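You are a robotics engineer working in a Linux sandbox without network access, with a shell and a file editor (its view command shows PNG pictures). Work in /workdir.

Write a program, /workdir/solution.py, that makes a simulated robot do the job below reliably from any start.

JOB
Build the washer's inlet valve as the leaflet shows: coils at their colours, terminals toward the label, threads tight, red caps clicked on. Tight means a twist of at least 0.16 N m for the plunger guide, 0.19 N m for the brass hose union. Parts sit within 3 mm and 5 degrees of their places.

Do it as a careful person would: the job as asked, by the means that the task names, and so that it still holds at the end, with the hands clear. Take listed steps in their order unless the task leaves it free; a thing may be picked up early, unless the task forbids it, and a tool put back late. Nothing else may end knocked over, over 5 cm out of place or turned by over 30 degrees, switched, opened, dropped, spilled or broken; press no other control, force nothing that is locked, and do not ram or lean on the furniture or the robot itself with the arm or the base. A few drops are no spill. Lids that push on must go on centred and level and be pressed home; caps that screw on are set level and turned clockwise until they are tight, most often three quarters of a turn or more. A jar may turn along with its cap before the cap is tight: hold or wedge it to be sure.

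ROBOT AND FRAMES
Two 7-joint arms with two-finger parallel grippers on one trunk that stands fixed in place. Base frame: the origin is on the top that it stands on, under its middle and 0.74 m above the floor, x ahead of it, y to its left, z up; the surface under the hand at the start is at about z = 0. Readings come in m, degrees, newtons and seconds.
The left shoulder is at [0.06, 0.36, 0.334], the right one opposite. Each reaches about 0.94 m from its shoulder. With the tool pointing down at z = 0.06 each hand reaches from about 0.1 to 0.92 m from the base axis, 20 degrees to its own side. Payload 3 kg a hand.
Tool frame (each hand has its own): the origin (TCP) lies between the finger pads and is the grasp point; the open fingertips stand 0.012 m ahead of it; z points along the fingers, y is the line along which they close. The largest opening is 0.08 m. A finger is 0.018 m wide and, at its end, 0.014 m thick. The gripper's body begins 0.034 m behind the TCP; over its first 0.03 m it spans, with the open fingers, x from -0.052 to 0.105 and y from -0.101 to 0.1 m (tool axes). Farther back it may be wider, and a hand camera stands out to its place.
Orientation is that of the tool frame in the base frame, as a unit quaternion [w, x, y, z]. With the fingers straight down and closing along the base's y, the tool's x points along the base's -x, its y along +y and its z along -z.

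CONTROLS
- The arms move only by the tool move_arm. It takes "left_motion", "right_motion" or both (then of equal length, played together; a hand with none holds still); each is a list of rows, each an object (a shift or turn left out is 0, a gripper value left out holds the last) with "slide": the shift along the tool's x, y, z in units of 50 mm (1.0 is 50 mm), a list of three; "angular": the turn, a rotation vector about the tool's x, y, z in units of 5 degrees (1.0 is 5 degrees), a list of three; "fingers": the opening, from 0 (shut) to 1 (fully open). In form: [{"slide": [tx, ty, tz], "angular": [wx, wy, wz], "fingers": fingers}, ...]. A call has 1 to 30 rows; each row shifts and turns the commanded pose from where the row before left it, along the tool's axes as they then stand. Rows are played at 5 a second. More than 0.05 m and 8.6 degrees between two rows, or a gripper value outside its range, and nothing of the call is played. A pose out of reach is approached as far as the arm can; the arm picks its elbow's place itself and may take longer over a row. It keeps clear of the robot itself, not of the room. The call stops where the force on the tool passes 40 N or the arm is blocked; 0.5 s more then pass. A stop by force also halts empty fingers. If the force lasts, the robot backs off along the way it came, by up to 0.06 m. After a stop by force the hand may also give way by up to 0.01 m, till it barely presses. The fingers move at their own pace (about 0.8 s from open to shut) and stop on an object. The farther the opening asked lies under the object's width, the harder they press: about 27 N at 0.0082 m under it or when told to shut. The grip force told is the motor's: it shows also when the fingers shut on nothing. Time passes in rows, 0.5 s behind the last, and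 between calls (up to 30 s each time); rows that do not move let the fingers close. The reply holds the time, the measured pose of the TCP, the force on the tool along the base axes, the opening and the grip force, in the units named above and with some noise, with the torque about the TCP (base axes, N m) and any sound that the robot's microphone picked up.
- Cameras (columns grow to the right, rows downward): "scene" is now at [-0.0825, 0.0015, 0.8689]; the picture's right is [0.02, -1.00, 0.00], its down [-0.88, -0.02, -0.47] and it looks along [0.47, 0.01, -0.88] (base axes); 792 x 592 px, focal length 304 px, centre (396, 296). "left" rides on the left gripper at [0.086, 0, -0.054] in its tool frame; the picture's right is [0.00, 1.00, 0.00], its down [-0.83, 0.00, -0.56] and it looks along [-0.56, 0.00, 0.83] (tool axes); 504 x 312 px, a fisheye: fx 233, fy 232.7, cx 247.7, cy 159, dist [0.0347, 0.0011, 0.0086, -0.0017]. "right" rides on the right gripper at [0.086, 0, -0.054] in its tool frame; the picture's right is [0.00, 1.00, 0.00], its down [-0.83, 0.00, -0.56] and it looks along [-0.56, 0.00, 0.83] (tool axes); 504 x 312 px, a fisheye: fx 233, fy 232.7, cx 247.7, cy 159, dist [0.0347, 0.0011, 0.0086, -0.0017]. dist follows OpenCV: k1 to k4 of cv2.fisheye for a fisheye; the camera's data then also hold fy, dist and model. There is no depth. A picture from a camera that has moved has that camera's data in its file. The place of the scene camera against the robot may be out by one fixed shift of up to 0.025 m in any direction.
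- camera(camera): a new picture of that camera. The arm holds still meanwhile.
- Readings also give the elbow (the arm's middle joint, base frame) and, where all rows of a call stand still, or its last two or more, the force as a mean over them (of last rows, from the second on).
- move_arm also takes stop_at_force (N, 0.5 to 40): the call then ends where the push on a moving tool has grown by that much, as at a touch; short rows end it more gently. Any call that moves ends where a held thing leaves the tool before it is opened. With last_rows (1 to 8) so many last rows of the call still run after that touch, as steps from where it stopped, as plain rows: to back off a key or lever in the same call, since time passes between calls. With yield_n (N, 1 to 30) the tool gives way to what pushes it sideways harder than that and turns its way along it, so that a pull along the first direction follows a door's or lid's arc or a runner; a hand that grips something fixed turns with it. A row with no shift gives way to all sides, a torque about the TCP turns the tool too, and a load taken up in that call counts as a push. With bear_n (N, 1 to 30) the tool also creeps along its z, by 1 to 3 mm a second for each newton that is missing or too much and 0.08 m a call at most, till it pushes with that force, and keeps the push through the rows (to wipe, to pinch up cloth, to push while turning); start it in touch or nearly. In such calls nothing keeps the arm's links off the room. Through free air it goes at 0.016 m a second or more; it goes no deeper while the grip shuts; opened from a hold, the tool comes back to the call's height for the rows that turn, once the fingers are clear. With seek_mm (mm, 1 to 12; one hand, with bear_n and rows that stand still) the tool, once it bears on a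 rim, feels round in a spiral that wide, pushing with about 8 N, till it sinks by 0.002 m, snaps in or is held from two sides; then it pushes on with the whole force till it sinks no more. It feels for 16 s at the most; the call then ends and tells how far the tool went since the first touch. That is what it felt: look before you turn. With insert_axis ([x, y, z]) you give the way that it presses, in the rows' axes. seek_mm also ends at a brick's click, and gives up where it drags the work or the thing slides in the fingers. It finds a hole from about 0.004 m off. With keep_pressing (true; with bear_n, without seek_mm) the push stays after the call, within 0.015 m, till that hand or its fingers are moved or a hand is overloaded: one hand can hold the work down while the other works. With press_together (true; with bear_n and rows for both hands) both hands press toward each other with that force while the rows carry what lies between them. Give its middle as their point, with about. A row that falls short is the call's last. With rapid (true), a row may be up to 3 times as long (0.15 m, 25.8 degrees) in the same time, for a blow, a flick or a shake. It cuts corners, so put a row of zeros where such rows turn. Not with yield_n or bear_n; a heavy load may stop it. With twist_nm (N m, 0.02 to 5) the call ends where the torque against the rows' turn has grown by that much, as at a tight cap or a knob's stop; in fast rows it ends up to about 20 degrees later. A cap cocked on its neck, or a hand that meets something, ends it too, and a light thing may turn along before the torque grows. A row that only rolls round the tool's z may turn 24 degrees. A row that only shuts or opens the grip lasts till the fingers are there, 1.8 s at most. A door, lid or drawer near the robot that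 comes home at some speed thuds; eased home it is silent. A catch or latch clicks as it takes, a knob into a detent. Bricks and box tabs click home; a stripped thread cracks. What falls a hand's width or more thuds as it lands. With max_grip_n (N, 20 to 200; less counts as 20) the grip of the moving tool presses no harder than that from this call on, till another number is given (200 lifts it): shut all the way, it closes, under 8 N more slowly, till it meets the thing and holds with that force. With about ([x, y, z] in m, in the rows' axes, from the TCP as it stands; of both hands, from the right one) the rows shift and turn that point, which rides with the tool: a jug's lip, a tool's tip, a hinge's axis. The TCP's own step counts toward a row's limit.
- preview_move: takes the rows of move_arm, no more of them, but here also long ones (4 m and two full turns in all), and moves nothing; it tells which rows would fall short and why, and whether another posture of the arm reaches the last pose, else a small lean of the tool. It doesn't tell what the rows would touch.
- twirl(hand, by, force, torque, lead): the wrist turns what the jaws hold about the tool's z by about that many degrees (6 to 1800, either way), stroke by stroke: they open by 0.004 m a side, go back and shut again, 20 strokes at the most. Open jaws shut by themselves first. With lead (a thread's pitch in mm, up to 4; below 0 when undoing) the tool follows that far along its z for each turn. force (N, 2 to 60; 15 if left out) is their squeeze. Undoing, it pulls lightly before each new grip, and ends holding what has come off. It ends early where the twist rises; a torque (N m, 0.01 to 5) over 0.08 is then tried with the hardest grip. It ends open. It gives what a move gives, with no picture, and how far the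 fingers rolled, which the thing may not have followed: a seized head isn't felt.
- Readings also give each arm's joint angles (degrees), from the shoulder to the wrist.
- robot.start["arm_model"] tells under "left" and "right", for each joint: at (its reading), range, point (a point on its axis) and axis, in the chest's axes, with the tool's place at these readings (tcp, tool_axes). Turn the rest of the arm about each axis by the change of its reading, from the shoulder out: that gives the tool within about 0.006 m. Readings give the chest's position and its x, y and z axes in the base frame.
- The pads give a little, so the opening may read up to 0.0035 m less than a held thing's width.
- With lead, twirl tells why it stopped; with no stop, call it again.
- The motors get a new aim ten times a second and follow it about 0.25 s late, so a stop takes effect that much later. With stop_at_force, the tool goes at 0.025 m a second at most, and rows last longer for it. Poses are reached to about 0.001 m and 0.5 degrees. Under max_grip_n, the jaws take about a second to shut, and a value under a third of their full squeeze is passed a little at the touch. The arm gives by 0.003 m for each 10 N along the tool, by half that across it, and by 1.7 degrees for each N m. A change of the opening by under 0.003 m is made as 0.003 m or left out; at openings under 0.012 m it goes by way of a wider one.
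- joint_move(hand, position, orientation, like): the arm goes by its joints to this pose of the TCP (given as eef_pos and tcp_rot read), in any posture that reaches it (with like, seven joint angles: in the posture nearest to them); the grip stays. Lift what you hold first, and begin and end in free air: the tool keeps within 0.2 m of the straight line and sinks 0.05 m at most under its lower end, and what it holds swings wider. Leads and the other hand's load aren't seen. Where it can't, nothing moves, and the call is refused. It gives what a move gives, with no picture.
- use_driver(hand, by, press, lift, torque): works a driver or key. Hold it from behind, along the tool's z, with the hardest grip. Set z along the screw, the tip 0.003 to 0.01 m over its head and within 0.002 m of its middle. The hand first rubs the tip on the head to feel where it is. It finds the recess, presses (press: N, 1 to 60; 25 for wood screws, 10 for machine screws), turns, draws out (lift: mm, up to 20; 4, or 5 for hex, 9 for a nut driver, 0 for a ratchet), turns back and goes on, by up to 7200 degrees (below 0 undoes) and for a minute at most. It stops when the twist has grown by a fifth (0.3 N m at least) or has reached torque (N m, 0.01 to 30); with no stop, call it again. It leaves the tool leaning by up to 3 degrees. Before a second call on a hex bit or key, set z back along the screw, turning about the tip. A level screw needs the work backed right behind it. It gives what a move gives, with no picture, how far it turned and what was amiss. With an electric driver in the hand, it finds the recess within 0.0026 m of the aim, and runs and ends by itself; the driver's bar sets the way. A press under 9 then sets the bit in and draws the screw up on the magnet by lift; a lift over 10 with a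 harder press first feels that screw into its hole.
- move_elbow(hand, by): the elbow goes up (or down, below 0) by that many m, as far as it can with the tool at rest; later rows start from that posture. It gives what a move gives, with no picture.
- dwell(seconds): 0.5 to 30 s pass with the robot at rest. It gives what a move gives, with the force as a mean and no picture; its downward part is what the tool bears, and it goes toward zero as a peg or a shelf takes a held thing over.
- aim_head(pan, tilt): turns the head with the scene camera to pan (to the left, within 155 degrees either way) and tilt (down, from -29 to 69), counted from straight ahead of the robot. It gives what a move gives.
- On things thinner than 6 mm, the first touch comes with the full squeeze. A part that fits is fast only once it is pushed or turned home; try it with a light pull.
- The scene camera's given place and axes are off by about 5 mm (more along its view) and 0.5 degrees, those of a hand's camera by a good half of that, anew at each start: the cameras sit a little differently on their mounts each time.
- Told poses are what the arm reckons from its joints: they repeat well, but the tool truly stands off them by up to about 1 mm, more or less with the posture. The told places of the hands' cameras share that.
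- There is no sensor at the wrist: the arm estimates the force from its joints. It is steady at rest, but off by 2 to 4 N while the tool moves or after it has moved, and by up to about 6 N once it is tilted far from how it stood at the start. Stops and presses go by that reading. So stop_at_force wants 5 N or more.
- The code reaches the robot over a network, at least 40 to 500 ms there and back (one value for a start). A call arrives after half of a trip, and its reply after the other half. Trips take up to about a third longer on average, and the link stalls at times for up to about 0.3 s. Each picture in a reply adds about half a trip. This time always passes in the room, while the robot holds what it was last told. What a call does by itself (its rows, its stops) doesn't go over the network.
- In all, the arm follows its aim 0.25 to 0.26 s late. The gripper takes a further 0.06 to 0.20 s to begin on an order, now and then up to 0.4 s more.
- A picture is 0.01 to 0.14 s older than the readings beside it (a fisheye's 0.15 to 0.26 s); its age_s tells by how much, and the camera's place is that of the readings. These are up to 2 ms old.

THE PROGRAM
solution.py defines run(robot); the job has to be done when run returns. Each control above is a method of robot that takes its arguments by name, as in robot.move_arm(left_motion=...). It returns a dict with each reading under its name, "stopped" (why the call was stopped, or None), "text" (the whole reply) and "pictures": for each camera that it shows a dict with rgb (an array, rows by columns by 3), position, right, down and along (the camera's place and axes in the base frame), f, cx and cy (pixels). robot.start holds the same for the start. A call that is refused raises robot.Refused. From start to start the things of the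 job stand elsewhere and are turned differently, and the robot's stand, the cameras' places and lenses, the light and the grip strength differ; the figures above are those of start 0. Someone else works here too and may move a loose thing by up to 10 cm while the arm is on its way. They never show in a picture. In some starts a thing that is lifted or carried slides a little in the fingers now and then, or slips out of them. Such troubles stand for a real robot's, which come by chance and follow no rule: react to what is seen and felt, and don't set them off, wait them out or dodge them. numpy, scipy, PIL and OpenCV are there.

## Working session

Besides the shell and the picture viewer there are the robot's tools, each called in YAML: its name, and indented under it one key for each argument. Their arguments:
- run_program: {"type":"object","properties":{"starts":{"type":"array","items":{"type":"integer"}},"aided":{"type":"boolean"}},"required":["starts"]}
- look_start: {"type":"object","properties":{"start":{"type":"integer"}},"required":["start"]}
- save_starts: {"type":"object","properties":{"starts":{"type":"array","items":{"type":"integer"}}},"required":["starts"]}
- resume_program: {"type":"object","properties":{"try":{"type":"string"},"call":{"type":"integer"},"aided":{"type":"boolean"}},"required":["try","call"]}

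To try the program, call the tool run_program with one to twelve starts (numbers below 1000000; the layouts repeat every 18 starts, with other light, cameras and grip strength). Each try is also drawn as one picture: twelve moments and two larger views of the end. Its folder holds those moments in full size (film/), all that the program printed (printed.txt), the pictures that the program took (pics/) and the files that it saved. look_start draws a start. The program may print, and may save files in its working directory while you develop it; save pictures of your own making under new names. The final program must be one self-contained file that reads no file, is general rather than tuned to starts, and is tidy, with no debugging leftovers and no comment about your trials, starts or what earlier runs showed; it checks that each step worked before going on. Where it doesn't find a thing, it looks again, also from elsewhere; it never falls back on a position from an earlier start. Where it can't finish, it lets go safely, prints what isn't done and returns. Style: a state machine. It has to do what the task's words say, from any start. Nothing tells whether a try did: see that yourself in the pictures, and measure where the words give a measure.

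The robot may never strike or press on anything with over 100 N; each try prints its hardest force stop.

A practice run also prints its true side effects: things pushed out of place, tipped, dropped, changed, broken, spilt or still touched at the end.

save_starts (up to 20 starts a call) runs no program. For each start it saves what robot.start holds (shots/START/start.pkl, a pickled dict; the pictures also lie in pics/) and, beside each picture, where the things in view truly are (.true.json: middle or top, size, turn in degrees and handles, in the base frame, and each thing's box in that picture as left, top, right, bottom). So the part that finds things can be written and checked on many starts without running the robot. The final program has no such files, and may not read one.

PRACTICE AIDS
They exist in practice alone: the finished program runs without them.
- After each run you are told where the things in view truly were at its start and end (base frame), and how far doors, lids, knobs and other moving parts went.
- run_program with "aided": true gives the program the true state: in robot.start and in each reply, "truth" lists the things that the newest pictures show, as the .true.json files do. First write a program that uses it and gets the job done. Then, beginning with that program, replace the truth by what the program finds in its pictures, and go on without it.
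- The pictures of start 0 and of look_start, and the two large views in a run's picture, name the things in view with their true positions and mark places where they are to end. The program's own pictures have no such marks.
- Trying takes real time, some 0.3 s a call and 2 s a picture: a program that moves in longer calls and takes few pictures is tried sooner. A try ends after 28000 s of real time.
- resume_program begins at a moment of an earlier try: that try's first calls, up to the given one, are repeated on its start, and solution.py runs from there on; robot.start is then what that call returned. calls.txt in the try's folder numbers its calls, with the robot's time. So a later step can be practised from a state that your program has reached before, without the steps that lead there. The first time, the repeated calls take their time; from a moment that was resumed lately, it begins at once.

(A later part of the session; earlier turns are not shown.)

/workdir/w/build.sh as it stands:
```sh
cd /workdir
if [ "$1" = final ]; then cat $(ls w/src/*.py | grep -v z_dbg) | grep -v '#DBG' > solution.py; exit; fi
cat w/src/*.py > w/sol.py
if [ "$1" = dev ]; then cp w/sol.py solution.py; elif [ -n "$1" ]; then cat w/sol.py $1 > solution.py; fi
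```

```bash
cd /workdir; cat w/src/f_arm.py w/src/g_find.py
```

```text
# ---------------------------------------------------------------- the arms

class Trouble(Exception):
    """A step did not go as planned."""


class Dropped(Trouble):
    """The part has left the fingers."""


class Arm:
    NEAREST, FARTHEST = 213, 705      # how near to the shoulder and how far from it the wrist's middle gets
    WRIST = np.array([0.0, 0.0, -207.0])

    def __init__(self, robot, side):
        self.robot, self.side = robot, side
        self.sign = 1 if side == 'left' else -1
        self.shoulder = np.array([60.0, 360.0 * self.sign])
        self.parking = tool_pose((330, 620 * self.sign, 330), 40 * self.sign)
        self.reading = robot.start
        self.mount, self.white, self.valve = None, 1.0, None      # known once its camera is calibrated
        self.barred, self.heard = [], ''                          # poses that it did not reach, sounds since its last grip

    def call(self, control, **arguments):
        """Gives why the call was stopped, or None."""
        self.reading = getattr(self.robot, control)(**arguments)
        self.heard += str(self.reading.get('heard') or '')
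        if 'left the tool' in (self.reading['stopped'] or ''):
            raise Dropped('the part slipped out of the fingers')
        return self.reading['stopped']

    @property
    def pose(self):
        w, x, y, z = self.reading[f'{self.side}_tcp_rot']
        pose = shift(*np.array(self.reading[f'{self.side}_eef_pos']) * 1000)
        pose[:3, :3] = Rotation.from_quat([x, y, z, w]).as_matrix()
        return pose

    @property
    def opening(self):
        return self.reading[f'{self.side}_gripper_width'] * 1000

    @property
    def grip_force(self):
        return self.reading[f'{self.side}_grasp_force']

    def look(self):
        picture = self.robot.camera(camera=self.side)['pictures'][self.side]
        return View(picture, self.mount, self.white, [Thing(fingers_shape(self.opening), self.pose)])

    def spoke(self, pose):
        """The level way from the shoulder to the wrist."""
        return apply(pose, self.WRIST)[:2] - self.shoulder

    def span(self, pose):
        """The distance from the shoulder to the wrist's middle, which lies 88 mm off the tool's axis."""
        way = pose[:3, :3].T @ (apply(pose, self.WRIST) - (*self.shoulder, 334))
        return np.hypot(length(way[:2]) - 88, way[2])

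    def easy_yaw(self, point):
        """The yaw at which the last joint is in the middle of its range."""
        return heading(point[:2] - self.shoulder) - 45 * self.sign

    def split(self, pose):
        """A pose's yaw, counted the way the last joint can turn, and its lean as a rotation vector."""
        _, _, z, w = Rotation.from_matrix((pose @ DOWN)[:3, :3]).as_quat()
        middle = self.easy_yaw(apply(pose, self.WRIST))
        yaw = middle + wrap(np.degrees(2 * np.arctan2(z, w)) - middle)
        return yaw, rotation_vector(turn('z', -yaw) @ pose @ DOWN)

    def strain(self, pose):
        """From 0 for an easy pose to 1 at the limit of what the arm is likely to reach."""
        if any(apart(pose, other) < 12 and np.abs(pose - other)[:3, :3].max() < 0.15 for other in self.barred):
            return np.inf
        wrist, spoke = apply(pose, self.WRIST), self.spoke(pose)
        mast = length(self.shoulder + spoke * np.clip(-self.shoulder @ spoke / (spoke @ spoke), 0, 1))
        neighbour = length(np.array([wrist[:2], pose[:2, 3]]) - self.shoulder * (1, -1)).min()
        return max(0, (abs(self.split(pose)[0] - self.easy_yaw(wrist)) - 100) / 50, (180 - mast) / 35, (235 - neighbour) / 40,
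                   1 + max(self.NEAREST - self.span(pose), self.span(pose) - self.FARTHEST) / 50)

    def line(self, start, goal, step=45.0, angle=8.4):
        """The poses along the straight way from start to goal."""
        (yaw0, lean0), (yaw1, lean1) = self.split(start), self.split(goal)
        way = goal[:3, 3] - start[:3, 3]
        count = int(np.ceil(max(1e-3, length(way) / step, (abs(yaw1 - yaw0) + length(lean1 - lean0)) / angle)))
        return [shift(*start[:3, 3] + share * way) @ turn('z', yaw0 + share * (yaw1 - yaw0))
                @ nudge([0, 0, 0, *lean0 + share * (lean1 - lean0)]) @ DOWN
                for share in np.arange(1, count + 1) / count]

    def route(self, start, goal, relief, points):
        """Up, across and down to goal, so that the points, which ride with the tool, pass low over everything."""
        poses = [start, *self.line(start, goal, 12, 4)]
        steps = np.arange(len(poses))
        for _ in range(3):
            for step, pose in enumerate(poses):
                spoke = self.spoke(pose)
                out = np.clip(self.NEAREST + 35 - self.span(pose), 0, 5 * min(step, steps[-1] - step))
                poses[step] = shift(*spoke * out / length(spoke)) @ pose
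            need = np.array([pose[2, 3] + max(0, 12 - relief.gap(apply(pose, points), 9)) for pose in poses])
            need = np.max(need - 12 * np.maximum(np.abs(steps[:, None] - steps) - 1, 0), axis=1)
            need = np.minimum(np.maximum.accumulate(need), np.maximum.accumulate(need[::-1])[::-1])
            poses = [shift(z=height - pose[2, 3]) @ pose for pose, height in zip(poses, need)]
        way = [start]
        for stop in (poses[0], *poses[:-1:2], poses[-1], poses[-1], goal, goal, goal):
            way += self.line(way[-1], stop, 35)
        return way[1:]

    def rows(self, poses):
        steps = [inverse(last) @ pose for last, pose in zip([self.pose, *poses], poses)]
        return [{'slide': (step[:3, 3] / 50).tolist(), 'angular': (rotation_vector(step) / 5).tolist()} for step in steps]

    def reaches(self, *routes):
        some = [pose for route in routes for pose in (*route[:-1:1 + len(route) // (25 // len(routes))], route[-1])]
        reply = self.robot.preview_move(**{f'{self.side}_motion': self.rows(some)})
        say('   preview', len(some), reply['text'][:230]) if 'every row is in reach' not in reply else None  #DBG
        return 'every row is in reach' in reply

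    def follow(self, poses, **options):
        """Plays the poses. Gives why it was stopped, or None."""
        rows = self.rows(poses)
        for first in range(0, len(rows), 30):
            if self.call('move_arm', **{f'{self.side}_motion': rows[first:first + 30]}, **options):
                break
        return self.reading['stopped']

    def go(self, poses):
        """Plays a way through free air."""
        for way in (poses, poses[-1:] * 3):
            if self.follow(way) or not 2 < length(self.pose[:3, 3] - poses[-1][:3, 3]) < 20:
                break
        if self.reading['stopped'] or length(self.pose[:3, 3] - poses[-1][:3, 3]) > 4:
            say('   go', self.reading['stopped'], six(poses[-1], self.pose), self.reading[f'{self.side}_joint angles'])  #DBG
            raise Trouble(f'the {self.side} hand did not get where it was sent')

    def step(self, goal, step=6):
        """Goes a short way straight to goal, and settles there."""
        self.go([*self.line(self.pose, goal, step, 7), goal, goal])

    def rise(self, height):
        self.step(shift(z=height) @ self.pose)

    def lower(self, goal, step=1.0, force=7):
        """Goes slowly straight down onto goal. Gives whether it touched something."""
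        over = shift(z=self.pose[2, 3] - goal[2, 3]) @ goal
        return bool(self.follow(self.line(self.pose, over) + self.line(over, goal, step), stop_at_force=force))

    def press(self, force, **options):
        """Bears straight down with a force."""
        axis = (self.pose[:3, :3].T @ -UP).tolist()
        self.follow([self.pose] * 10, bear_n=force, insert_axis=axis, **options)

    def fingers(self, opening, force=200):
        self.heard = ''
        self.call('move_arm', **{f'{self.side}_motion': [{'fingers': float(np.clip(opening / 80, 0, 1))}]}, max_grip_n=force)

    def screw(self, angle, step, **options):
        """Turns clockwise along the thread. Gives why it was stopped, or None."""
        return self.follow([self.pose @ shift(z=PITCH * roll / 360) @ turn('z', roll) for roll in range(step, angle + 1, step)], **options)

    @property
    def crooked(self):
        return abs(self.reading[f'{self.side}_joint angles'][2]) > 25

    def straighten(self):
        """Brings the elbow back over the line from the shoulder to the wrist. The hand has to be high in free air."""
        swing = heading(self.spoke(self.pose))
        self.call('joint_move', hand=self.side, position=list(self.reading[f'{self.side}_eef_pos']),
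                  orientation=list(self.reading[f'{self.side}_tcp_rot']),
                  like=[-swing, 0, 0, 125, 0, 55, self.split(self.pose)[0] - swing])
        say('   straightened', self.reading[f'{self.side}_joint angles'])  #DBG


# ---------------------------------------------------------------- finding things

def find_valve(view, low, high, step, yaws):
    """The likeliest pose of the valve between two corners of the bench, with its score."""
    places = grid(low, high, step)
    scores = np.array([scan([view], VALVE, turn('z', yaw), places) for yaw in yaws])
    which, where = np.unravel_index(scores.argmax(), scores.shape)
    return scores[which, where], Thing(VALVE, shift(*places[where]) @ turn('z', yaws[which]))


def label_white(views, valve):
    """How the views show the white of the valve's label."""
    points = np.array([[-88, side * y, 12.3] for side in (-1, 1) for y in range(70, 105, 3)], float)
    colours = np.vstack([view.sample('rgb', pixels[view.shows(pixels)])
                         for view in views for pixels in [view.visible(valve, points, view.covers)[1]]])
    return np.median(colours / (colours.mean(1, keepdims=True) + 1e-6), 0)


def seat_colours(views, valve):
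    """The colours of the dots at the three seats, or None if they are not plain to see."""
    patches = [[(-18.1, y + dy, z) for dy in range(-5, 6) for z in range(18, 33)] if y else
               [(x, dy, 30.1) for x in range(-38, -23) for dy in range(-5, 6)] for y in SEAT_Y]

    def likeness(patch, colour):
        shown = [view.sample(colour, pixels) * view.sample('clear', pixels)
                 for view in views for pixels in [view.visible(valve, np.array(patch, float))[1]]]
        return max(np.sort(values)[-20:].sum() / 20 for values in shown)

    table = np.array([[likeness(patch, colour) for colour in COLOURS] for patch in patches])
    say('   dots', (table * 100).round().tolist())  #DBG
    ranked = sorted((np.prod(table[range(3), order] + 0.05), order) for order in itertools.permutations(range(3)))
    return [COLOURS[number] for number in ranked[-1][1]] if ranked[-1][0] > 4 * ranked[-2][0] else None


def wall(valve, foot):
    """The heights of the leaflet, which leans back from a line so far behind the valve."""
    return np.clip(1.7 * (apply(inverse(valve.pose), Relief.points(1))[..., 0] - foot), 0, TALLEST)


def map_bench(views, valve, known):
    """Gives the trays, and the ground's heights: whatever is not bare bench, a tray or known is taken to be tall."""
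    points = Relief.points(2)
    bench, tray, weights = np.zeros((3, *points.shape[:2]), np.float32)
    for view in views:
        distance = length(points - view.eye)
        near = distance < 480
        likeness = np.zeros_like(bench)
        pixels, raised = view.project(points[near]), view.project(points[near] + 8 * UP)
        likeness[near] = view.sample('bench', pixels) * view.sample('clear', pixels)
        bench = np.maximum(bench, cv2.blur(likeness, (3, 3)))
        weight = view.sample('clear', raised) * (distance[near] / 200) ** -4
        tray[near] += view.sample('tray', raised) * weight
        weights[near] += weight

    def patches(mask):
        mask = cv2.morphologyEx(mask.astype(np.uint8), cv2.MORPH_OPEN, np.ones((3, 3)))
        count, labels, stats, _ = cv2.connectedComponentsWithStats(mask)
        return [labels == number for number in sorted(range(1, count), key=lambda n: -stats[n, cv2.CC_STAT_AREA])[:6]]

    trays = []
    for patch in patches(tray > 0.4 * weights + 1e-3):
        middle, size, yaw = cv2.minAreaRect(points[patch][:, :2].astype(np.float32))
        if 2000 < patch.sum() and max(size) < 400 and length(middle - valve.pose[:2, 3]) < 400:
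            long = size[0] > size[1]
            trays.append(Thing(tray_shape(max(size) / 2 + 1, min(size) / 2 + 1), shift(*middle) @ turn('z', yaw + 90 * (not long))))
    free = patches((bench > 0.4) | (Relief(0, [valve, *trays, *known]).height(points, 12) > 0))[0]
    rise = 3.4 * cv2.distanceTransform((~free).astype(np.uint8), cv2.DIST_L2, 5)
    local = apply(inverse(valve.pose), points)
    behind = local[~free & (local[..., 0] > 150) & (np.abs(local[..., 1]) < 100), 0]
    ground = cv2.resize(np.minimum(rise, TALLEST), Relief.SIZE[::-1])
    return trays, np.maximum(ground, wall(valve, behind.min(initial=300)))


def find_parts(views, kinds, places, others):
    """Finds upright parts of the kinds listed. A site that looks like several kinds goes to the one that needs it most."""
    finds = []
    for kind in dict.fromkeys(kinds):
        attitudes = [turn('z', yaw) for yaw in np.arange(0, 360 / kind.sides, 10)] if kind.sides else [np.eye(4)]
        found = spot(views, kind.shape, attitudes, places, kinds.count(kind) + (1 if kind.sides else 6), others, kind.twins)
        finds += [(score / kind.least, Part(kind.shape, thing.pose, kind)) for score, thing in found]
        say('  ', kind.name, *(f'{score:.2f}@{thing.pose[0, 3]:.0f},{thing.pose[1, 3]:.0f}' for score, thing in found[:4]))  #DBG
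    finds = sorted((find for find in finds if find[0] > 1), key=lambda find: find[0])
    merits, parts = np.zeros((len(kinds), len(finds))), {}
    for merit, part in finds:
        site = max(number for number, (_, other) in enumerate(finds) if length(other.middle[:2] - part.middle[:2]) < 16)
        for row in (row for row, kind in enumerate(kinds) if kind is part.kind):
            merits[row, site], parts[row, site] = np.log(merit), part
    return [parts[pair] for pair in zip(*linear_sum_assignment(merits, maximize=True)) if pair in parts]


def lies(kind):
    """The poses in which a part may lie on level ground, with its middle over the origin."""
    shape, tilts = FALLEN[kind]
    turns = [turn('y', tilt) for tilt in tilts] + [turn('x', 90)] * (kind.sides == 4)
    poses = []
    for turned in turns:
        step = 5 if kind is BAR else 12 if kind.sides or 10 < lean(turned) < 170 else 360
        turned = shift(*-apply(turned, shape.middle)[:2], -apply(turned, shape.skin[:, :3])[:, 2].min()) @ turned
        poses += [turn('z', yaw) @ turned for yaw in range(0, 180 if kind is PLUNGER else 360, step)]
    return poses


def find_fallen(views, kind, places, others, count):
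    """The likeliest poses of a part that may lie in any way at one of the places, as pairs of a score and a part."""
    found = spot(views, FALLEN[kind][0], lies(kind), places, count, others, spread=(2, 2, 2, 5, 5, 8))
    return [(score, Part(kind.shape, thing.pose, kind)) for score, thing in found]
```

```bash
cd /workdir; cat w/src/h_bench.py w/src/z_dbg.py
```

```text
# ---------------------------------------------------------------- the workplace

ROOM_COSTS = (np.inf, 200, 80, 40, 20, 8, 0)


def grip_pose(kind, yaw, tilt=0.0, deeper=0.0):
    """The tool's pose in the frame of an upright part, with the middle of the pads on its axis."""
    height = kind.tips - deeper + 12 * np.cos(np.radians(tilt)) + 9 * abs(np.sin(np.radians(tilt)))
    pose = tool_pose((0, 0, height), yaw, tilt)
    return shift(*-3.5 * pose[:2, 2]) @ pose


def grips(kind, exact):
    """The ways to take an upright part, as a cost, the grip and the hand's offset before it shuts.

    Only a square grip is exact enough to fit a part that is not round."""
    if not kind.sides:
        return [(2 * tilt, grip_pose(kind, yaw, tilt, tilt / 30), 0) for yaw in range(0, 360, 15) for tilt in (0, 12, 22, 32, 40, 47)]
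    yaws, asides = 90 + np.arange(0, 360, 360 / kind.sides), (0, 7, -7, 14, -14, 20, -20) if kind is BAR else (0,)
    ways = [(8 * tilt + 2 * abs(aside), grip_pose(kind, yaw, tilt, 0 if yaw % 180 else 4), aside)
            for yaw in yaws for tilt in (0, 12) for aside in asides]
    if kind is not BAR and not exact:
        ways += [(2 * tilt - 3 * deeper, grip_pose(kind, yaw, tilt, deeper), 0)
                 for yaw in (0, 180) for tilt in (22, 32, 40, 47) for deeper in (1, 5, 9)]
    return ways


@dataclass
class Plan:
    """A way to take a part to a target. grip is the tool's pose in the part's frame, aside its offset before it shuts."""
    cost: float
    arm: Arm
    part: Part
    grip: np.ndarray
    aside: float
    target: np.ndarray = None

    @property
    def opening(self):
        return self.part.kind.width + 10 + 2 * abs(self.aside)

    @property
    def take(self):
        return self.part.pose @ self.grip @ shift(y=self.aside)


class Bench:
    """What the robot knows of its workplace, and the moves that depend on it. One arm works while the other is parked."""

    def __init__(self, robot):
        self.arms = [Arm(robot, 'right'), Arm(robot, 'left')]
        self.arm, self.valve, self.ground = None, None, TALLEST
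        self.trays, self.stands, self.loose, self.fitted = [], [], [], []
        self.views = []

    def others(self, but=None):
        """The things that may hide another."""
        return [thing for thing in (self.valve, *self.fitted, *self.loose) if thing and thing is not but]

    def relief(self, but=None, more=()):
        return Relief(self.ground, [*self.others(but), *self.trays, *self.stands, *more])

    def route(self, arm, start, goal, load=np.zeros((0, 3))):
        return arm.route(start, goal, self.relief(), np.vstack([PALM, finger_points(round(arm.opening)), load]))

    def straighten(self, arm):
        """Takes a hand high up and untwists its arm there."""
        high = shift(z=max(0, TALLEST + 70 - arm.pose[2, 3])) @ arm.pose
        arm.follow(arm.line(arm.pose, high))
        if arm.pose[2, 3] > TALLEST + 50:
            arm.straighten()

    def travel(self, arm, goal, load=np.zeros((0, 3))):
        """Takes a hand, and the points of its load, over everything to goal."""
        if not arm.reaches(self.route(arm, arm.pose, goal, load)):
            if arm.crooked:
                self.straighten(arm)
            if not arm.reaches(self.route(arm, arm.pose, goal, load)):
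                arm.barred.append(goal)
                raise Trouble(f'the {arm.side} hand does not reach there')
        arm.go(self.route(arm, arm.pose, goal, load))

    def rehearse(self, plan):
        """Whether the arm reaches both ends of a plan. An end that it does not reach is barred from later plans."""
        arm, ends = plan.arm, (plan.take, plan.target @ plan.grip)
        self.use(arm)
        load = apply(inverse(plan.grip), plan.part.shape.skin[:, :3])
        carry = self.route(arm, *ends, load)
        for _ in range(2):
            fetch = self.route(arm, arm.pose, ends[0])
            if arm.reaches(fetch, carry):
                return True
            if not arm.crooked:
                break
            self.straighten(arm)
        arm.barred.append(ends[arm.reaches(fetch)])
        return False

    def park(self, arm):
        if length(arm.pose[:3, 3] - arm.parking[:3, 3]) > 20:
            self.travel(arm, arm.parking)
        if arm.crooked:
            arm.straighten()

    def able(self):
        """The arms that can work on the valve."""
        return [arm for arm in self.arms if arm.strain(tool_pose(self.valve.pose[:3, 3], arm.easy_yaw(self.valve.pose[:, 3]))) < 0.9]

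    def use(self, arm):
        if arm is not self.arm:
            for other in self.arms:
                if other is not arm:
                    self.park(other)
            self.arm = arm
        if arm.mount is None:
            self.calibrate(arm)

    def calibrate(self, arm):
        """Looks at the valve from five sides, and fits both its pose and the mount of the hand's camera."""
        views, seeds, guess = [], [], self.valve.pose
        arm.fingers(80)
        for offset, roll in (((0, 0, 200), -130), ((10, 45, 160), -65), ((20, -45, 160), 0), ((40, 0, 160), 65), ((-10, 0, 150), 130)):
            point = apply(guess, offset)
            self.travel(arm, tool_pose(point, arm.easy_yaw(point) + roll * arm.sign * -1))
            view, reach = arm.look(), 16 if seeds else 45
            yaws = heading(guess[:, 0]) + np.array([-3, 0, 3] if seeds else [-8, -4, 0, 4, 8])
            score, seed = find_valve(view, guess[:2, 3] - reach, guess[:2, 3] + reach, 1.5, yaws)
            say('   valve view', score, seed.pose[:2, 3])  #DBG
            if score > 0.2:
                guess = seed.pose
                fit(seed, [view], [3, 3, 3, 0.5, 0.5, 2], reaches=(5, 4, 3, 2, 1.5))
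                views.append(view)
                seeds.append(seed)
        if len(views) < 4:
            raise Trouble(f'the {arm.side} hand does not see the valve')
        valve = Thing(VALVE, guess)
        arm.mount = fit(valve, views, [5, 5, 0, 0, 0, 2], self.fitted, (20, 3, 2, 1.2, 1.2), mount=np.eye(4), seeds=seeds)
        arm.valve, arm.white = valve.pose, label_white(views, valve)
        for view in views:
            view.rebalance(arm.white)
        if not self.views:
            self.valve = valve
        self.views += views
        say('calibrated', arm.side, valve.pose[:2, 3], heading(valve.pose[:, 0]), six(np.eye(4), arm.mount))  #DBG

    def look_at(self, target, distance, yaw=0.0, tilt=0.0):
        """A picture of a point, taken as nearly as may be at that yaw and tilt."""
        relief, options = self.relief(), []
        for turned, tilted, more in itertools.product(range(-180, 180, 15), (0, 15, 30), (0, 40, 80)):
            pose = viewpoint(target, distance + more, yaw + turned, tilted)
            if relief.room(shift(z=-12) @ pose, 80) == 6:
                options += [(abs(turned) + 2 * abs(tilted - tilt) + more + 150 * arm.strain(pose) + 250 * (arm is not self.arm), arm, pose)
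                            for arm in self.able() if arm.strain(pose) < 0.8]
        for _, arm, pose in sorted(options, key=lambda option: option[0])[:8]:
            self.use(arm)
            if arm.opening < 70:
                arm.fingers(80)
            with contextlib.suppress(Trouble):
                self.travel(arm, pose)
                return [arm.look()]
        return []

    def resting_places(self, kind, near, relief):
        """Poses on the bare bench where a part has room to stand, those near a point first."""
        places = np.array([place for place in apply(self.valve.pose, grid((-270, -400), (150, 400), 12))
                           if kind is BAR or min(arm.strain(tool_pose(place, 0)) for arm in self.able()) < 0.2])
        poses = []
        for yaw in range(0, 180, 15) if kind is BAR else (0,):
            turned = attitude(self.valve.pose) @ turn('z', yaw)
            outline = places[:, None] + apply(turned, kind.shape.skin[::3, :3])
            poses += [shift(*place) @ turned for place in places[relief.height(outline, 14).max(1) < 0.5]]
        return sorted(poses, key=lambda pose: length(pose[:2, 3] - near[:2]))

    def stroke(self, arm, grip, opening, angle):
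        """The grip, turned about its axis to where the hand has the most room for a clockwise stroke."""
        relief, poses = self.relief(), [grip @ turn('z', roll) for roll in range(0, 360, 10)]
        costs = [ROOM_COSTS[relief.room(pose, opening)] + 100 * arm.strain(pose) ** 2 for pose in poses]
        totals = sum(np.roll(costs, -step) for step in range(angle // 10 + 1))
        if not np.isfinite(totals.min()):
            raise Trouble('the hand has no room to turn')
        return poses[totals.argmin()]

    def plan(self, part, targets, exact=False, relief=None):
        """The easiest way to take a part to one of the targets, of which the first are the best; None if there is none."""
        kind, here = part.kind, self.relief(but=part)
        there, rooms = relief or here, {}

        def effort(arm, pose, relief, opening):
            strain = max(arm.strain(pose), arm.strain(shift(z=40) @ pose))
            key = (*np.round(pose, 2).flat, opening)
            if strain < 1 and key not in rooms:
                rooms[key] = relief.room(pose, opening)
            return 60 * strain ** 2 + ROOM_COSTS[rooms[key]] if strain < 1 else np.inf

        plans = []
        for arm, (cost, grip, aside) in itertools.product(self.able(), grips(kind, exact)):
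            plans.append(Plan(cost + 25 * (arm is not self.arm), arm, part, grip, aside))
            plans[-1].cost += effort(arm, plans[-1].take, here, plans[-1].opening)
            plans[-1].cost += 0.05 * abs(arm.split(plans[-1].take)[0] - arm.split(arm.pose)[0])
        best = Plan(np.inf, None, part, None, 0)
        for plan in sorted(plans, key=lambda plan: plan.cost):
            for target in targets:
                cost = plan.cost + 0.3 * length(target[:3, 3] - targets[0][:3, 3])
                if cost >= best.cost:
                    continue
                cost += effort(plan.arm, target @ plan.grip, there, kind.width + 6)
                swing = abs(plan.arm.split(target @ plan.grip)[0] - plan.arm.split(plan.take)[0])
                cost += swing * (0.05 + 0.01 * (180 - lean(plan.take)))
                if cost < best.cost:
                    best = replace(plan, cost=cost, target=target)
        return best if best.arm else None
#DBG-FILE
import time as _time
np.set_printoptions(suppress=True, precision=1, linewidth=220)
import os as _os
def say(*a):
    t=' '.join(f'{x:.2f}' if isinstance(x,(float,np.floating)) else str(x) for x in a)
    if _os.getcwd()=='/workdir' and _os.environ.get('DEV'): print(t)
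    else: open('log.txt','a').write(t+'\n')
_n=[0]
def snap(name,view,things,centre=None,r=60,s=3):
    im=view.rgb[...,::-1].astype(np.float32);o=np.zeros(2)
    if centre is not None:
        c=view.project(centre).astype(int);im=cv2.getRectSubPix(im,(2*r+1,2*r+1),(float(c[0]),float(c[1])));o=c-r
    im=cv2.resize(np.clip(im*230/np.percentile(im,98),0,255).astype(np.uint8),None,fx=s,fy=s,interpolation=cv2.INTER_CUBIC)
    for t in things:
        for p in ((view.edges(t,[u for u in things if u is not t]+view.covers)[1]-o+0.5)*s-0.5): cv2.circle(im,(int(round(p[0])),int(round(p[1]))),0,(0,255,255),-1)
    _n[0]+=1
    im=im[::-1,::-1].copy();cv2.putText(im,f'{_n[0]} {name}',(3,13),0,0.45,(0,0,255),1)
    cv2.imwrite(f'dbg_{_n[0]:03d}_{name.replace(" ","_")}.jpg',im)
def six(a,b):
    d=inverse(a)@b;return np.r_[d[:3,3],rotation_vector(d)]
import pickle as _pickle
RESUME=None
class Counted:
    def __init__(self,r): self._r=r;self.n=0;self.start=r.start;self.Refused=r.Refused
    def __getattr__(self,k):
        def f(**a):
            self.n+=1;return getattr(self._r,k)(**a)
        return f
def _table(job):
    t={'robot':job.robot,'VALVE':VALVE,'RESTS':RESTS,'HOLDER':HOLDER}
    t.update({k:v for k,v in globals().items() if isinstance(v,type) and k in ('Thing','Part','Shape','Arm','Bench','Plan','View','Kind')})
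    for k in [DIAPHRAGM,PLUNGER,GUIDE,BAR,CAP,LIMITER,STRAINER,UNION,*COILS.values()]: t[k.name]=k;t[k.name+' shape']=k.shape
    return t
def dev_save(job,state):
    if state.name not in('CHOOSE','RECOVER','SEARCH','RUN_DOWN','TIGHTEN'): return
    ids={id(v):k for k,v in _table(job).items()}
    class P(_pickle.Pickler):
        def persistent_id(self,o): return ids.get(id(o))
    d=dict(job.__dict__);d['near_view']=None;views=job.bench.views;job.bench.views=[None]*bool(views);g=job.bench.ground
    first=not _os.path.exists('ground.npz')
    if first and np.ndim(g): np.savez_compressed('ground.npz',g=np.float16(g))
    job.bench.ground=None
    P(open(f'st_{job.robot.n}.pkl','wb')).dump((state.name,job.robot.n,d));job.bench.views=views;job.bench.ground=g
    say(f'[{job.robot.n}]') if state.name!='CHOOSE' else None
def dev_dump(job,f,obj):
    ids={id(v):k for k,v in _table(job).items()}
    class P(_pickle.Pickler):
        def persistent_id(self,o): return ids.get(id(o))
    P(open(f,'wb')).dump(obj)
def dev_read(job,f):
    t=_table(job)
    class U(_pickle.Unpickler):
        def persistent_load(self,k): return t[k]
    return U(open(f,'rb')).load()
def dev_load(job,f):
    t=_table(job)
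    class U(_pickle.Unpickler):
        def persistent_load(self,k): return t[k]
    name,n,d=U(open(f,'rb')).load();job.__dict__.update(d);job.bench.ground=np.load(_os.path.dirname(f)+'/ground.npz')['g'].astype(float)
    job.robot.n=n;return State[name]
def dev_resume(job,state):
    if not RESUME: return state
    state=dev_load(job,RESUME)
    for a in job.bench.arms: a.call('dwell',seconds=0.5)
    return state
```

```bash
cd /workdir; cat w/src/i_job.py
```

```text
# ---------------------------------------------------------------- the job

class State(Enum):
    FIND_VALVE = auto()
    SURVEY = auto()
    CHOOSE = auto()
    SEARCH = auto()
    LOCATE = auto()
    GRASP = auto()
    INSERT = auto()
    SET_DOWN = auto()
    CHECK = auto()
    RUN_DOWN = auto()
    TIGHTEN = auto()
    RECOVER = auto()
    FINISH = auto()
    DONE = auto()


class Job:
    """Each state is a method of the same name that gives the next state. A Trouble leads to RECOVER."""
    TROUBLES = 8      # so many are borne in one step
    SLIPPING = 22     # N: with this grip the fingers slip on a nut at about twice the twist that counts as tight

    def __init__(self, robot):
        self.robot, self.bench = robot, Bench(robot)
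        self.steps, self.place = None, None     # what is still to be fitted, and the place that is worked at
        self.plan, self.hold = None, None       # hold is the part's pose in the tool's frame
        self.tight = False
        self.near_view, self.valve = None, None
        self.troubles, self.searches = 0, 0

    def run(self):
        state = State.FIND_VALVE
        state = dev_resume(self, state)  #DBG
        while state is not State.DONE:
            dev_save(self, state)  #DBG
            try:
                state = getattr(self, state.name.lower())()
            except (Trouble, self.robot.Refused) as trouble:
                print(f'{state.name}: {trouble}')
                say(f'!! {state.name}: {trouble}')  #DBG
                self.troubles += 1
                if isinstance(trouble, Dropped):
                    self.hold = None
                state = State.DONE if state is State.FINISH else State.RECOVER if self.troubles < self.TROUBLES else State.FINISH
        if self.steps is None:
            print('Not done: nothing has been fitted.')
        elif self.steps:
            print('Not done:', ', '.join(place.kind.name for step in self.steps for place in step))
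        else:
            print('The inlet valve is built.')

    @property
    def arm(self):
        return self.bench.arm

    def find_valve(self):
        """Looks with the head, with the arms put elsewhere each time, till the valve shows plainly."""
        bench, found = self.bench, []
        lookouts = [(), *((arm, arm.parking) for arm in bench.arms[::-1]),
                    *((arm, tool_pose((420, 50 * arm.sign, 380), -40 * arm.sign)) for arm in bench.arms)]
        bench.arm, bench.valve, bench.ground = None, None, TALLEST
        for lookout in lookouts:
            if lookout:
                for arm in bench.arms:
                    if arm is not lookout[0]:
                        bench.park(arm)
                bench.travel(*lookout)
            view = View(self.robot.camera(camera='scene')['pictures']['scene'])
            found.append(find_valve(view, (220, -750), (560, 750), 3, (-8, 0, 8)))
            say('scene', found[-1][0], found[-1][1].pose[:2, 3])  #DBG
            if found[-1][0] > 0.3:
                break
        bench.valve = max(found, key=lambda pair: pair[0])[1]
        bench.ground = np.maximum(wall(bench.valve, 150), 115)
        if not bench.able():
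            raise Trouble('no valve is seen within reach')
        bench.use(min(bench.able(), key=lambda arm: length(bench.valve.pose[:2, 3] - arm.shoulder)))
        return State.SURVEY

    def survey(self):
        """Finds the bar, the trays, the free bench, the parts on the trays and the colours of the seats."""
        bench, valve = self.bench, self.bench.valve
        views, yaw = list(bench.views), heading(valve.pose[:, 0])
        for side in (1, -1):
            views += bench.look_at(apply(valve.pose, (-40, 270 * side, 0)), 300, yaw + 20 * self.troubles)
            if side > 0:
                views += bench.look_at(apply(valve.pose, (-20, 0, 30)), 200, yaw + 20 * self.troubles, 15)
        colours = seat_colours(views, valve)
        bars = spot(views, BAR.shape, [turn('z', yaw + turned) for turned in range(-30, 31, 4)],
                    apply(valve.pose, grid((60, -90), (170, 90), 2.5)) + REST_TOP * UP, 1, [valve])
        if not colours or not bars or bars[0][0] < BAR.least:
            raise Trouble('the bar or the coloured dots are not seen')
        bench.loose = [Part(BAR.shape, bars[0][1].pose, BAR)]
        bench.stands = [Thing(RESTS, shift(z=-REST_TOP) @ bars[0][1].pose)]
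        bench.trays, _ = map_bench(views, valve, bench.loose + bench.stands)
        if len(bench.trays) < 2:
            raise Trouble('the trays are not seen')
        bench.ground = wall(valve, 150) + 70
        close = [view for tray in bench.trays for view in self.look_over(tray)]
        bench.trays, bench.ground = map_bench(views + close, valve, bench.loose + bench.stands)
        self.steps = leaflet(colours)
        places = np.vstack([apply(tray.pose, grid(*(tray.shape.boxes[0][:2].T * 0.9), 1.5)) for tray in bench.trays])
        bench.loose += find_parts(close, self.missing(), places + TRAY_FLOOR * UP, [valve])
        bench.stands += [Thing(HOLDER, part.pose) for part in bench.loose if part.kind is PLUNGER]
        say('survey', colours, [kind.name for kind in self.missing()], self.arm.reading['time'])  #DBG
        self.troubles = 0
        return State.CHOOSE

    def look_over(self, tray):
        ends = sorted((apply(tray.pose, (along, 0, 10)) for along in (-85, 0, 85)), key=lambda point: point[0])
        return [view for point in ends for view in self.bench.look_at(point, 190)]

    def missing(self):
        kinds = [place.kind for step in self.steps for place in step]
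        for part in self.bench.loose:
            kinds.remove(part.kind)
        return kinds

    def seat(self, place, height, valve=None):
        """The pose of a part at its place, with its foot at that height."""
        return (self.bench.valve.pose if valve is None else valve) @ shift(z=height - place.kind.home) @ place.pose

    def options(self):
        """Ways to go on, as pairs of a plan and the place that it leads to, if any.

        First of all the bar is put on the bench, for the coils would keep the hand from its rests. A part that can't be
        fitted as it is taken is put on the bench too."""
        bench, front = self.bench, apply(self.bench.valve.pose, (-150, 0, 0))
        for bar in (part for part in bench.loose if part.kind is BAR and part.pose[2, 3] > REST_TOP / 2):
            built = bench.relief(bar, [Thing(place.shape, self.seat(place, place.kind.home)) for step in self.steps for place in step])
            return [(bench.plan(bar, bench.resting_places(BAR, front, built), relief=built), None)]
        places = {place.kind: place for place in reversed(self.steps[0])}
        parts, options = [part for part in bench.loose if part.kind in places], []
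        for part in parts:
            kind = part.kind
            twins = kind.twins if kind is BAR else [np.eye(4)] if kind.sides else [turn('z', yaw) for yaw in range(0, 360, 15)]
            options.append((bench.plan(part, [self.seat(places[kind], kind.rest) @ twin for twin in twins], True), places[kind]))
        if any(plan for plan, _ in options):
            return options
        return [(bench.plan(part, bench.resting_places(part.kind, front, bench.relief(part))), None) for part in parts]

    def choose(self):
        if not self.steps:
            return State.FINISH
        names = ' or '.join({place.kind.name for place in self.steps[0]})
        if not any(part.kind is place.kind for part in self.bench.loose for place in self.steps[0]) or (self.missing() and not self.searches):
            return State.SEARCH
        for _ in range(20):
            options = [option for option in self.options() if option[0]]
            if not options:
                break
            self.plan, self.place = min(options, key=lambda option: option[0].cost)
            p = self.plan; say(f'== [{self.robot.n}] {p.part.kind.name} t{self.arm.reading["time"]:.0f}', p.arm.side, f'cost {p.cost:.0f} at', p.part.pose[:3, 3], f'yaw {p.arm.split(p.take)[0]:.0f}>{p.arm.split(p.target @ p.grip)[0]:.0f} tilt {180 - lean(p.take):.0f} aside {p.aside} to', p.target[:3, 3], 'q3', p.arm.reading[p.arm.side + '_joint angles'][2])  #DBG
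            if self.bench.rehearse(self.plan):
                return State.LOCATE
        raise Trouble(f'there is no way to take the {names}')

    def search(self):
        """Looks for the missing parts on the trays."""
        bench = self.bench
        self.searches += 1
        for tray in bench.trays:
            places = apply(tray.pose, grid(*(tray.shape.boxes[0][:2].T * 0.9), 1.5)) + TRAY_FLOOR * UP
            places = places[Relief(0, bench.loose).height(places, 4) == 0]
            if self.missing():
                bench.loose += find_parts(self.look_over(tray), self.missing(), places, bench.others())
        if not any(part.kind is place.kind for part in bench.loose for place in self.steps[0]):
            raise Trouble(f'no {self.steps[0][0].kind.name} is found')
        return State.CHOOSE

    def locate(self):
        """Looks at the part and its neighbours from just above it."""
        bench, plan = self.bench, self.plan
        part, kind = plan.part, plan.part.kind
        bench.use(plan.arm)
        bench.travel(self.arm, shift(z=max(45, part.skin[:, 2].max() + 32 - plan.take[2, 3])) @ plan.take)
        self.arm.fingers(80 if kind.sides else 50)
        view = self.near_view = self.arm.look()
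        places = part.pose[:3, 3] + grid((-6, -6), (6, 6), 1)
        found = spot([view], kind.shape.bare, [attitude(part.pose)] * (1 + bool(kind.sides)), places, 1, bench.others(part))
        say('   locate', [(round(float(s), 2), round(float(rate([view], Thing(kind.shape, t.pose), bench.others(part))), 2), six(part.pose, t.pose)) for s, t in found], ' '.join(f'{o.kind.name[-4:]}:{rate([view], o, bench.others(o)):.2f}' for o in bench.loose if o is not part and apart(o.pose, part.pose) < 110))  #DBG
        if not found or found[0][0] < 0.3:
            snap('lost', view, [part], part.middle, 150, 2)  #DBG
            bench.loose.remove(part)
            self.searches = 0
            raise Trouble(f'the {kind.name} is no longer where it was')
        part.pose = found[0][1].pose
        return State.GRASP

    def grasp(self):
        bench, plan, arm = self.bench, self.plan, self.arm
        part, kind = plan.part, plan.part.kind
        arm.fingers(plan.opening)
        arm.go(arm.line(arm.pose, shift(z=part.skin[:, 2].max() + 20 - plan.take[2, 3]) @ plan.take, 10))
        if arm.lower(plan.take, 2.5, 8):
            say('   met', six(plan.take, arm.pose), arm.reading[arm.side + '_wrist_force'], arm.reading['stopped'])  #DBG
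            raise Trouble('the fingers met something on their way down')
        view = arm.look()
        before = part.pose  #DBG
        fit(part, [self.near_view, view], [1, 1, 0.7, 0, 0, 2 * bool(kind.sides)], bench.others(part), (2, 1.5, 1.2))
        snap('grasp', view, [part], part.middle)  #DBG
        hold = inverse(arm.pose) @ part.pose
        say('   grasp', rate([view], part, bench.others(part)), 'refit', six(before, part.pose), 'off', six(inverse(plan.grip), hold))  #DBG
        hold[:3, :3], hold[1, 3] = inverse(plan.grip)[:3, :3], 0
        for _ in range(3):
            arm.fingers(kind.width - kind.squeeze)
            say('   width', arm.opening, arm.grip_force)  #DBG
            if arm.opening < kind.width + 2:
                break
            arm.fingers(plan.opening)      # a finger has caught the wider part below
            arm.rise(1.2)
            hold[:3, 3] -= 1.2 * arm.pose[2, :3]
        if not self.holding():
            arm.fingers(plan.opening)
            raise Trouble(f'the fingers have not shut on the {kind.name} as they should')
        bench.loose.remove(part)
        self.hold = hold
        arm.rise(24)
        self.look_in_hand()
        return State.INSERT if self.place else State.SET_DOWN

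    def holding(self):
        kind = self.plan.part.kind
        return self.arm.grip_force > 0.6 and (kind is DIAPHRAGM or abs(self.arm.opening - kind.width + 1) < 3)

    def carry(self, target):
        self.bench.travel(self.arm, target @ inverse(self.hold), apply(self.hold, self.plan.part.shape.skin[:, :3]))

    def look_in_hand(self):
        """Takes a picture, and learns from it how the part sits in the fingers."""
        view, part, tool = self.arm.look(), self.plan.part, self.arm.pose
        part.pose = tool @ self.hold
        across = np.cross(tool[:3, 1], UP)
        pivot = shift(*tool[:3, 3]) @ turn('z', heading(across))
        fit(part, [view], [0.5, 0.3, 0.5, 0, 1.5, 0.3 * bool(part.kind.sides)], reaches=(3, 2, 1.2, 1.2), pivot=pivot)
        say('   in hand', rate_edges([view], part), rate([view], part), six(pivot, part.pose @ inverse(tool @ self.hold) @ pivot), self.arm.opening, self.arm.grip_force)  #DBG
        snap('hand', view, [part], part.middle, 70, 2)  #DBG
        if not self.holding():
            raise Dropped(f'the {part.kind.name} is not in the fingers')
        self.hold = inverse(tool) @ part.pose
        return view

    def refit_valve(self, view, others):
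        """The valve's pose as the working arm reckons it here."""
        valve = Thing(VALVE, self.arm.valve)
        fit(valve, [view], [0.5, 0.5, 0.3, 0, 0, 0.15], [*self.bench.fitted, *others], (2, 1.5, 1.2))
        say('   valve', six(self.arm.valve, valve.pose))  #DBG
        return valve.pose

    def insert(self):
        """Lowers the part onto its place, and feels for the way in where it catches."""
        arm, plan, kind = self.arm, self.plan, self.place.kind
        self.carry(shift(z=kind.entry + 12 - kind.rest) @ plan.target)
        view = self.look_in_hand()
        self.valve = self.refit_valve(view, [plan.part])
        snap('hover', view, [plan.part, Thing(VALVE, self.valve), *self.bench.fitted], None, s=2)  #DBG
        goal = self.valve @ inverse(self.bench.valve.pose) @ plan.target @ inverse(self.hold)

        def over():
            return arm.pose[2, 3] - goal[2, 3]

        for height in (7, 3):
            arm.lower(shift(z=kind.entry + height - kind.rest) @ goal)
        say('   aim', (arm.pose - goal)[:2, 3], six(goal, arm.pose)[3:])  #DBG
        arm.lower(shift(z=-2) @ goal)
        say('   touch', over(), (arm.pose - goal)[:2, 3], arm.reading[arm.side + '_wrist_force'], bool(arm.reading['stopped']), arm.heard)  #DBG
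        for attempt in range(3):
            if over() < 1.5:
                break
            if kind is CAP:
                arm.press(17)
            if over() > 1.5:
                arm.press(9, seek_mm=3)
            say('   seek', over(), (arm.pose - goal)[:2, 3], arm.reading['stopped'], arm.heard, {k: v for k, v in arm.reading.items() if 'seek' in k or 'felt' in k or 'touch' in k})  #DBG
            if over() > 1.5:
                arm.lower(shift(z=-2 - over()) @ arm.pose)
                say('   touch', over(), (arm.pose - goal)[:2, 3], arm.reading[arm.side + '_wrist_force'])  #DBG
        if over() > 1.5:
            raise Trouble(f'the {kind.name} does not go in')
        self.let_go()
        self.tight = False
        return State.CHECK

    def let_go(self):
        self.arm.fingers(self.plan.part.kind.width + 6)
        self.hold = None
        self.arm.rise(self.plan.part.shape.height - self.plan.part.kind.tips + 25)

    def set_down(self):
        arm, plan = self.arm, self.plan
        self.carry(shift(z=14) @ plan.target)
        self.look_in_hand()
        goal = plan.target @ inverse(self.hold)
        arm.lower(shift(z=3) @ goal, 2)
        arm.lower(shift(z=-2) @ goal, 0.5, 5)
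        say('   down', (arm.pose - goal)[:3, 3], arm.reading[arm.side + '_wrist_force'], bool(arm.reading['stopped']))  #DBG
        plan.part.pose = shift(*(arm.pose - goal)[:2, 3]) @ plan.target
        self.let_go()
        self.bench.loose.append(plan.part)
        return State.CHOOSE

    def check(self):
        """Looks whether the part stands at its place."""
        bench, place, kind = self.bench, self.place, self.place.kind
        self.arm.fingers(60)
        view = self.arm.look()
        part = Part(kind.shape, self.seat(place, kind.home if self.tight else kind.rest, self.valve), kind)
        before = part.pose  #DBG
        others = [thing for thing in bench.others()]
        fit(part, [view], [0.5, 0.5, 1.5, 0, 0, 0], others)
        say('   check', rate_edges([view], part, others), rate([view], part, others), six(before, part.pose)[:3])  #DBG
        snap('check', view, [part, *others[:1 + len(bench.fitted)]], part.middle, 90, 2)  #DBG
        if kind.home < kind.rest and not self.tight:
            return State.RUN_DOWN
        bench.fitted.append(Part(kind.shape, self.seat(place, kind.home), kind))
        self.steps[0].remove(place)
        self.steps = [step for step in self.steps if step]
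        self.troubles = self.searches = 0
        return State.CHOOSE

    def straddle(self, grip, width, angle):
        """Brings the open fingers down round the part at its place, turned so that a stroke has room. Gives that pose."""
        arm, kind = self.arm, self.place.kind
        grip = self.bench.stroke(arm, grip, width + 8, angle)
        say('   stroke', arm.split(grip)[0], self.bench.relief().room(grip, width + 8))  #DBG
        arm.fingers(width + 10)
        self.bench.travel(arm, shift(z=kind.rest + kind.shape.height + 25 - grip[2, 3]) @ grip)
        if arm.lower(shift(z=9) @ grip, 2.5, 8) or arm.lower(grip):
            raise Trouble('the fingers met something on their way down')
        return grip

    def run_down(self):
        """Spins the part down its thread by its slim top, which leaves room for long strokes."""
        arm, kind = self.arm, self.place.kind
        angle, depth = 180 if kind is GUIDE else 80, kind.rest - kind.home
        grip = self.straddle(self.seat(self.place, kind.rest, self.valve) @ grip_pose(kind, 0), kind.width, angle)
        for sunk in np.arange(0, depth + 1, PITCH * angle / 360):
            arm.step(shift(z=-min(sunk, depth)) @ grip)
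            arm.fingers(0, self.SLIPPING)
            stopped = arm.screw(angle, 5)
            say('   run', sunk, stopped, arm.pose[2, 3] - grip[2, 3], arm.reading[arm.side + '_wrist_force'], arm.opening, arm.heard) if stopped or arm.heard or sunk == 0 or sunk > depth else None  #DBG
            arm.fingers(kind.width + 8)
        return State.TIGHTEN

    def tighten(self):
        """Turns the part by its nut till the twist rises twice running, and each time on till the fingers slip."""
        arm, kind = self.arm, self.place.kind
        arm.rise(kind.shape.height - kind.tips + 20)
        grip = self.straddle(self.seat(self.place, kind.home, self.valve) @ tool_pose((0, 0, kind.shape.height - 31)), NUT, 30)
        rises = 0
        for _ in range(20):
            arm.fingers(0, self.SLIPPING)
            rises = rises + 1 if 'torque' in (arm.screw(20, 2, twist_nm=0.2) or '') else 0
            say('   turn', rises, six(grip, arm.pose), arm.opening, arm.grip_force, (arm.reading['stopped'] or '')[:60], arm.heard)  #DBG
            arm.screw(10, 2)
            arm.fingers(NUT + 8)
            if rises == 2:
                break
            arm.step(grip)
        else:
            raise Trouble(f'the {kind.name} does not come tight')
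        arm.rise(68)
        self.tight = True
        return State.CHECK

    def recover(self):
        if self.steps is None:
            return State.SURVEY if self.bench.views else State.FIND_VALVE
        if self.hold is not None:
            return State.FINISH
        self.arm.rise(30)
        return State.CHOOSE

    def finish(self):
        """Lets go, and parks the hands."""
        if self.hold is not None:
            self.let_go()
        for arm in self.bench.arms:
            self.bench.park(arm)
        return State.DONE


def run(robot):
    robot = Counted(robot)  #DBG
    Job(robot).run()
```

```bash
cd /workdir; bash w/build.sh dev; python3 -c "import ast;ast.parse(open('solution.py').read())"; cat w/ed.py w/m.py w/drops.py w/e_fall.py; ls runs | tail -20; nproc
```

```text
import glob
def path(n): return glob.glob(f'/workdir/w/src/{n}_*.py')[0]
def sub(n,a,b):
    f=path(n);s=open(f).read()
    if s.count(a)!=1: print('FAILED',n,s.count(a),repr(a[:70]));return
    open(f,'w').write(s.replace(a,b))
def tail(n,a,b):
    f=path(n);s=open(f).read();open(f,'w').write(s[:s.index(a)]+b)
def between(n,a,z,b):
    f=path(n);s=open(f).read();i=s.index(a);j=s.index(z,i+1);open(f,'w').write(s[:i]+b+s[j:])
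import sys,cv2,numpy as np,glob
def tile(ims,cols):
    h=max(i.shape[0] for i in ims);w=max(i.shape[1] for i in ims)
    t=[np.pad(i,((0,h-i.shape[0]+2),(0,w-i.shape[1]+2),(0,0))) for i in ims]
    while len(t)%cols: t.append(t[0]*0)
    return np.vstack([np.hstack(t[i:i+cols]) for i in range(0,len(t),cols)])
cols=int(sys.argv[1]);w=int(sys.argv[2])
ims=[cv2.imread(f) for f in sys.argv[3:]]
cv2.imwrite('/workdir/w/a.png',tile([cv2.resize(i,None,fx=w/i.shape[1],fy=w/i.shape[1],interpolation=cv2.INTER_AREA) for i in ims],cols))
import os,sys,glob,re;os.environ['DEV']='1';os.chdir('/workdir')
exec(open('/workdir/w/sol.py').read())
class R: start={};Refused=Exception
job=Job(Counted(R))
def load():
    out=[]
    for d in sorted(glob.glob('runs/040_start*')):
        lines=[l for l in open(d+'/log.txt') if l.startswith('DROP')]
        for l in lines:
            n=int(l.split()[1]);x=dev_read(job,f'{d}/drop_{n:02d}.pkl');x['id']=f'{d[14:]}.{n}'
            m=re.findall(r'array\(\[([^\]]*)\]\), ([-\d.]+), (\d+)',l)
            x['new']=[(np.array(eval(a)),float(b),int(c)) for a,b,c in m]
            if x['kind'] is UNION: x['new']=[(np.array(o['centre'])*1000,o['yaw'],o['tilt']) for o in x['truth'] if 'union' in o['name']]
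            out.append(x)
    return out
def crop(v,c,r=45,s=2,things=()):
    p=v.project(c);im=cv2.getRectSubPix(v.rgb[...,::-1].astype(np.float32),(2*r+1,2*r+1),(float(p[0]),float(p[1])))
    im=cv2.resize(np.clip(im*230/np.percentile(v.rgb,98),0,255).astype(np.uint8),None,fx=s,fy=s,interpolation=cv2.INTER_CUBIC)
    for t in things:
        for q in (v.edges(t,v.covers)[1]-p+r+0.5)*s-0.5: cv2.circle(im,(int(round(q[0])),int(round(q[1]))),0,(0,255,255),-1)
    return im[::-1,::-1].copy()
def tile(ims,cols,f='/workdir/w/a.png'):
    while len(ims)%cols: ims.append(ims[0]*0)
    cv2.imwrite(f,np.vstack([np.hstack(ims[i:i+cols]) for i in range(0,len(ims),cols)]))
if __name__=='__main__':
    ims=[]
    for x in sorted(load(),key=lambda x:x['kind'].name):
        if x['kind'] is UNION: print(x['id'],x['at'],x['new'])
        if x['new'] and x['new'][0][2]>30:
            for v in x['views'][:2]:
                im=crop(v,x['new'][0][0],36);cv2.putText(im,f"{x['id']} {x['new'][0][2]}",(2,11),0,0.4,(0,0,255),1);ims.append(im)
    tile(ims,10)
import sys;sys.argv=sys.argv[:];exec(open('/workdir/w/drops.py').read().split("if __name__")[0])
import time
from multiprocessing import Pool
D=[x for x in sorted(load(),key=lambda x:x['kind'].name) if x['new'] and (len(sys.argv)<2 or any(a in x['kind'].name for a in sys.argv[1:]))]
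def one(i):
    x=D[i];kind=x['kind'];t=time.time();c,yaw,tilt=x['new'][0]
    junk=[s for s in x['stands'] if s.shape is not HOLDER and s.shape is not RESTS and length(s.pose[:2,3]-c[:2])>12]
    others=[x['valve'],*x['loose']]
    places=x['at']*(1,1,0)+grid((-150,-150),(150,150),2);places=places[length(places[:,:2]-x['at'][:2])<150]
    places[:,2]=Relief(0,[x['valve'],*x['trays'],*[s for s in x['stands'] if s.shape is RESTS]]).height(places)
    places=places[(Relief(0,x['loose']+junk).height(places,3)==0)&(places[:,2]<60)]
    f=find_fallen(x['views'],kind,places,others,8)
    d=[length(p.middle-c) for s,p in f];ok=[k for k,e in enumerate(d) if e<7]
    k=ok[0] if ok else None
    txt=f"{x['id']:6}{kind.name:14} tilt {tilt:3} dist {length(c[:2]-x['at'][:2]):3.0f} "+(f"rank {k} score {f[k][0]:.2f} err {d[k]:.1f} lean {lean(f[k][1].pose):.0f}" if ok else 'MISSED')+' | false '+' '.join(f'{s:.2f}' for (s,p),e in list(zip(f,d))[:3] if e>20)+f' | {time.time()-t:.0f}s'
    return txt
with Pool(2) as P:
    for t in P.imap(one,range(len(D))): print(t,flush=True)
030_start1
030_start10
030_start15
030_start8
031_start10
032_start10
033_start10
034_start1
034_start10
034_start15
034_start8
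035_start15
036_start15
037_start15
038_start10
039_start10
040_start12
040_start16
040_start2
040_start5
2
```

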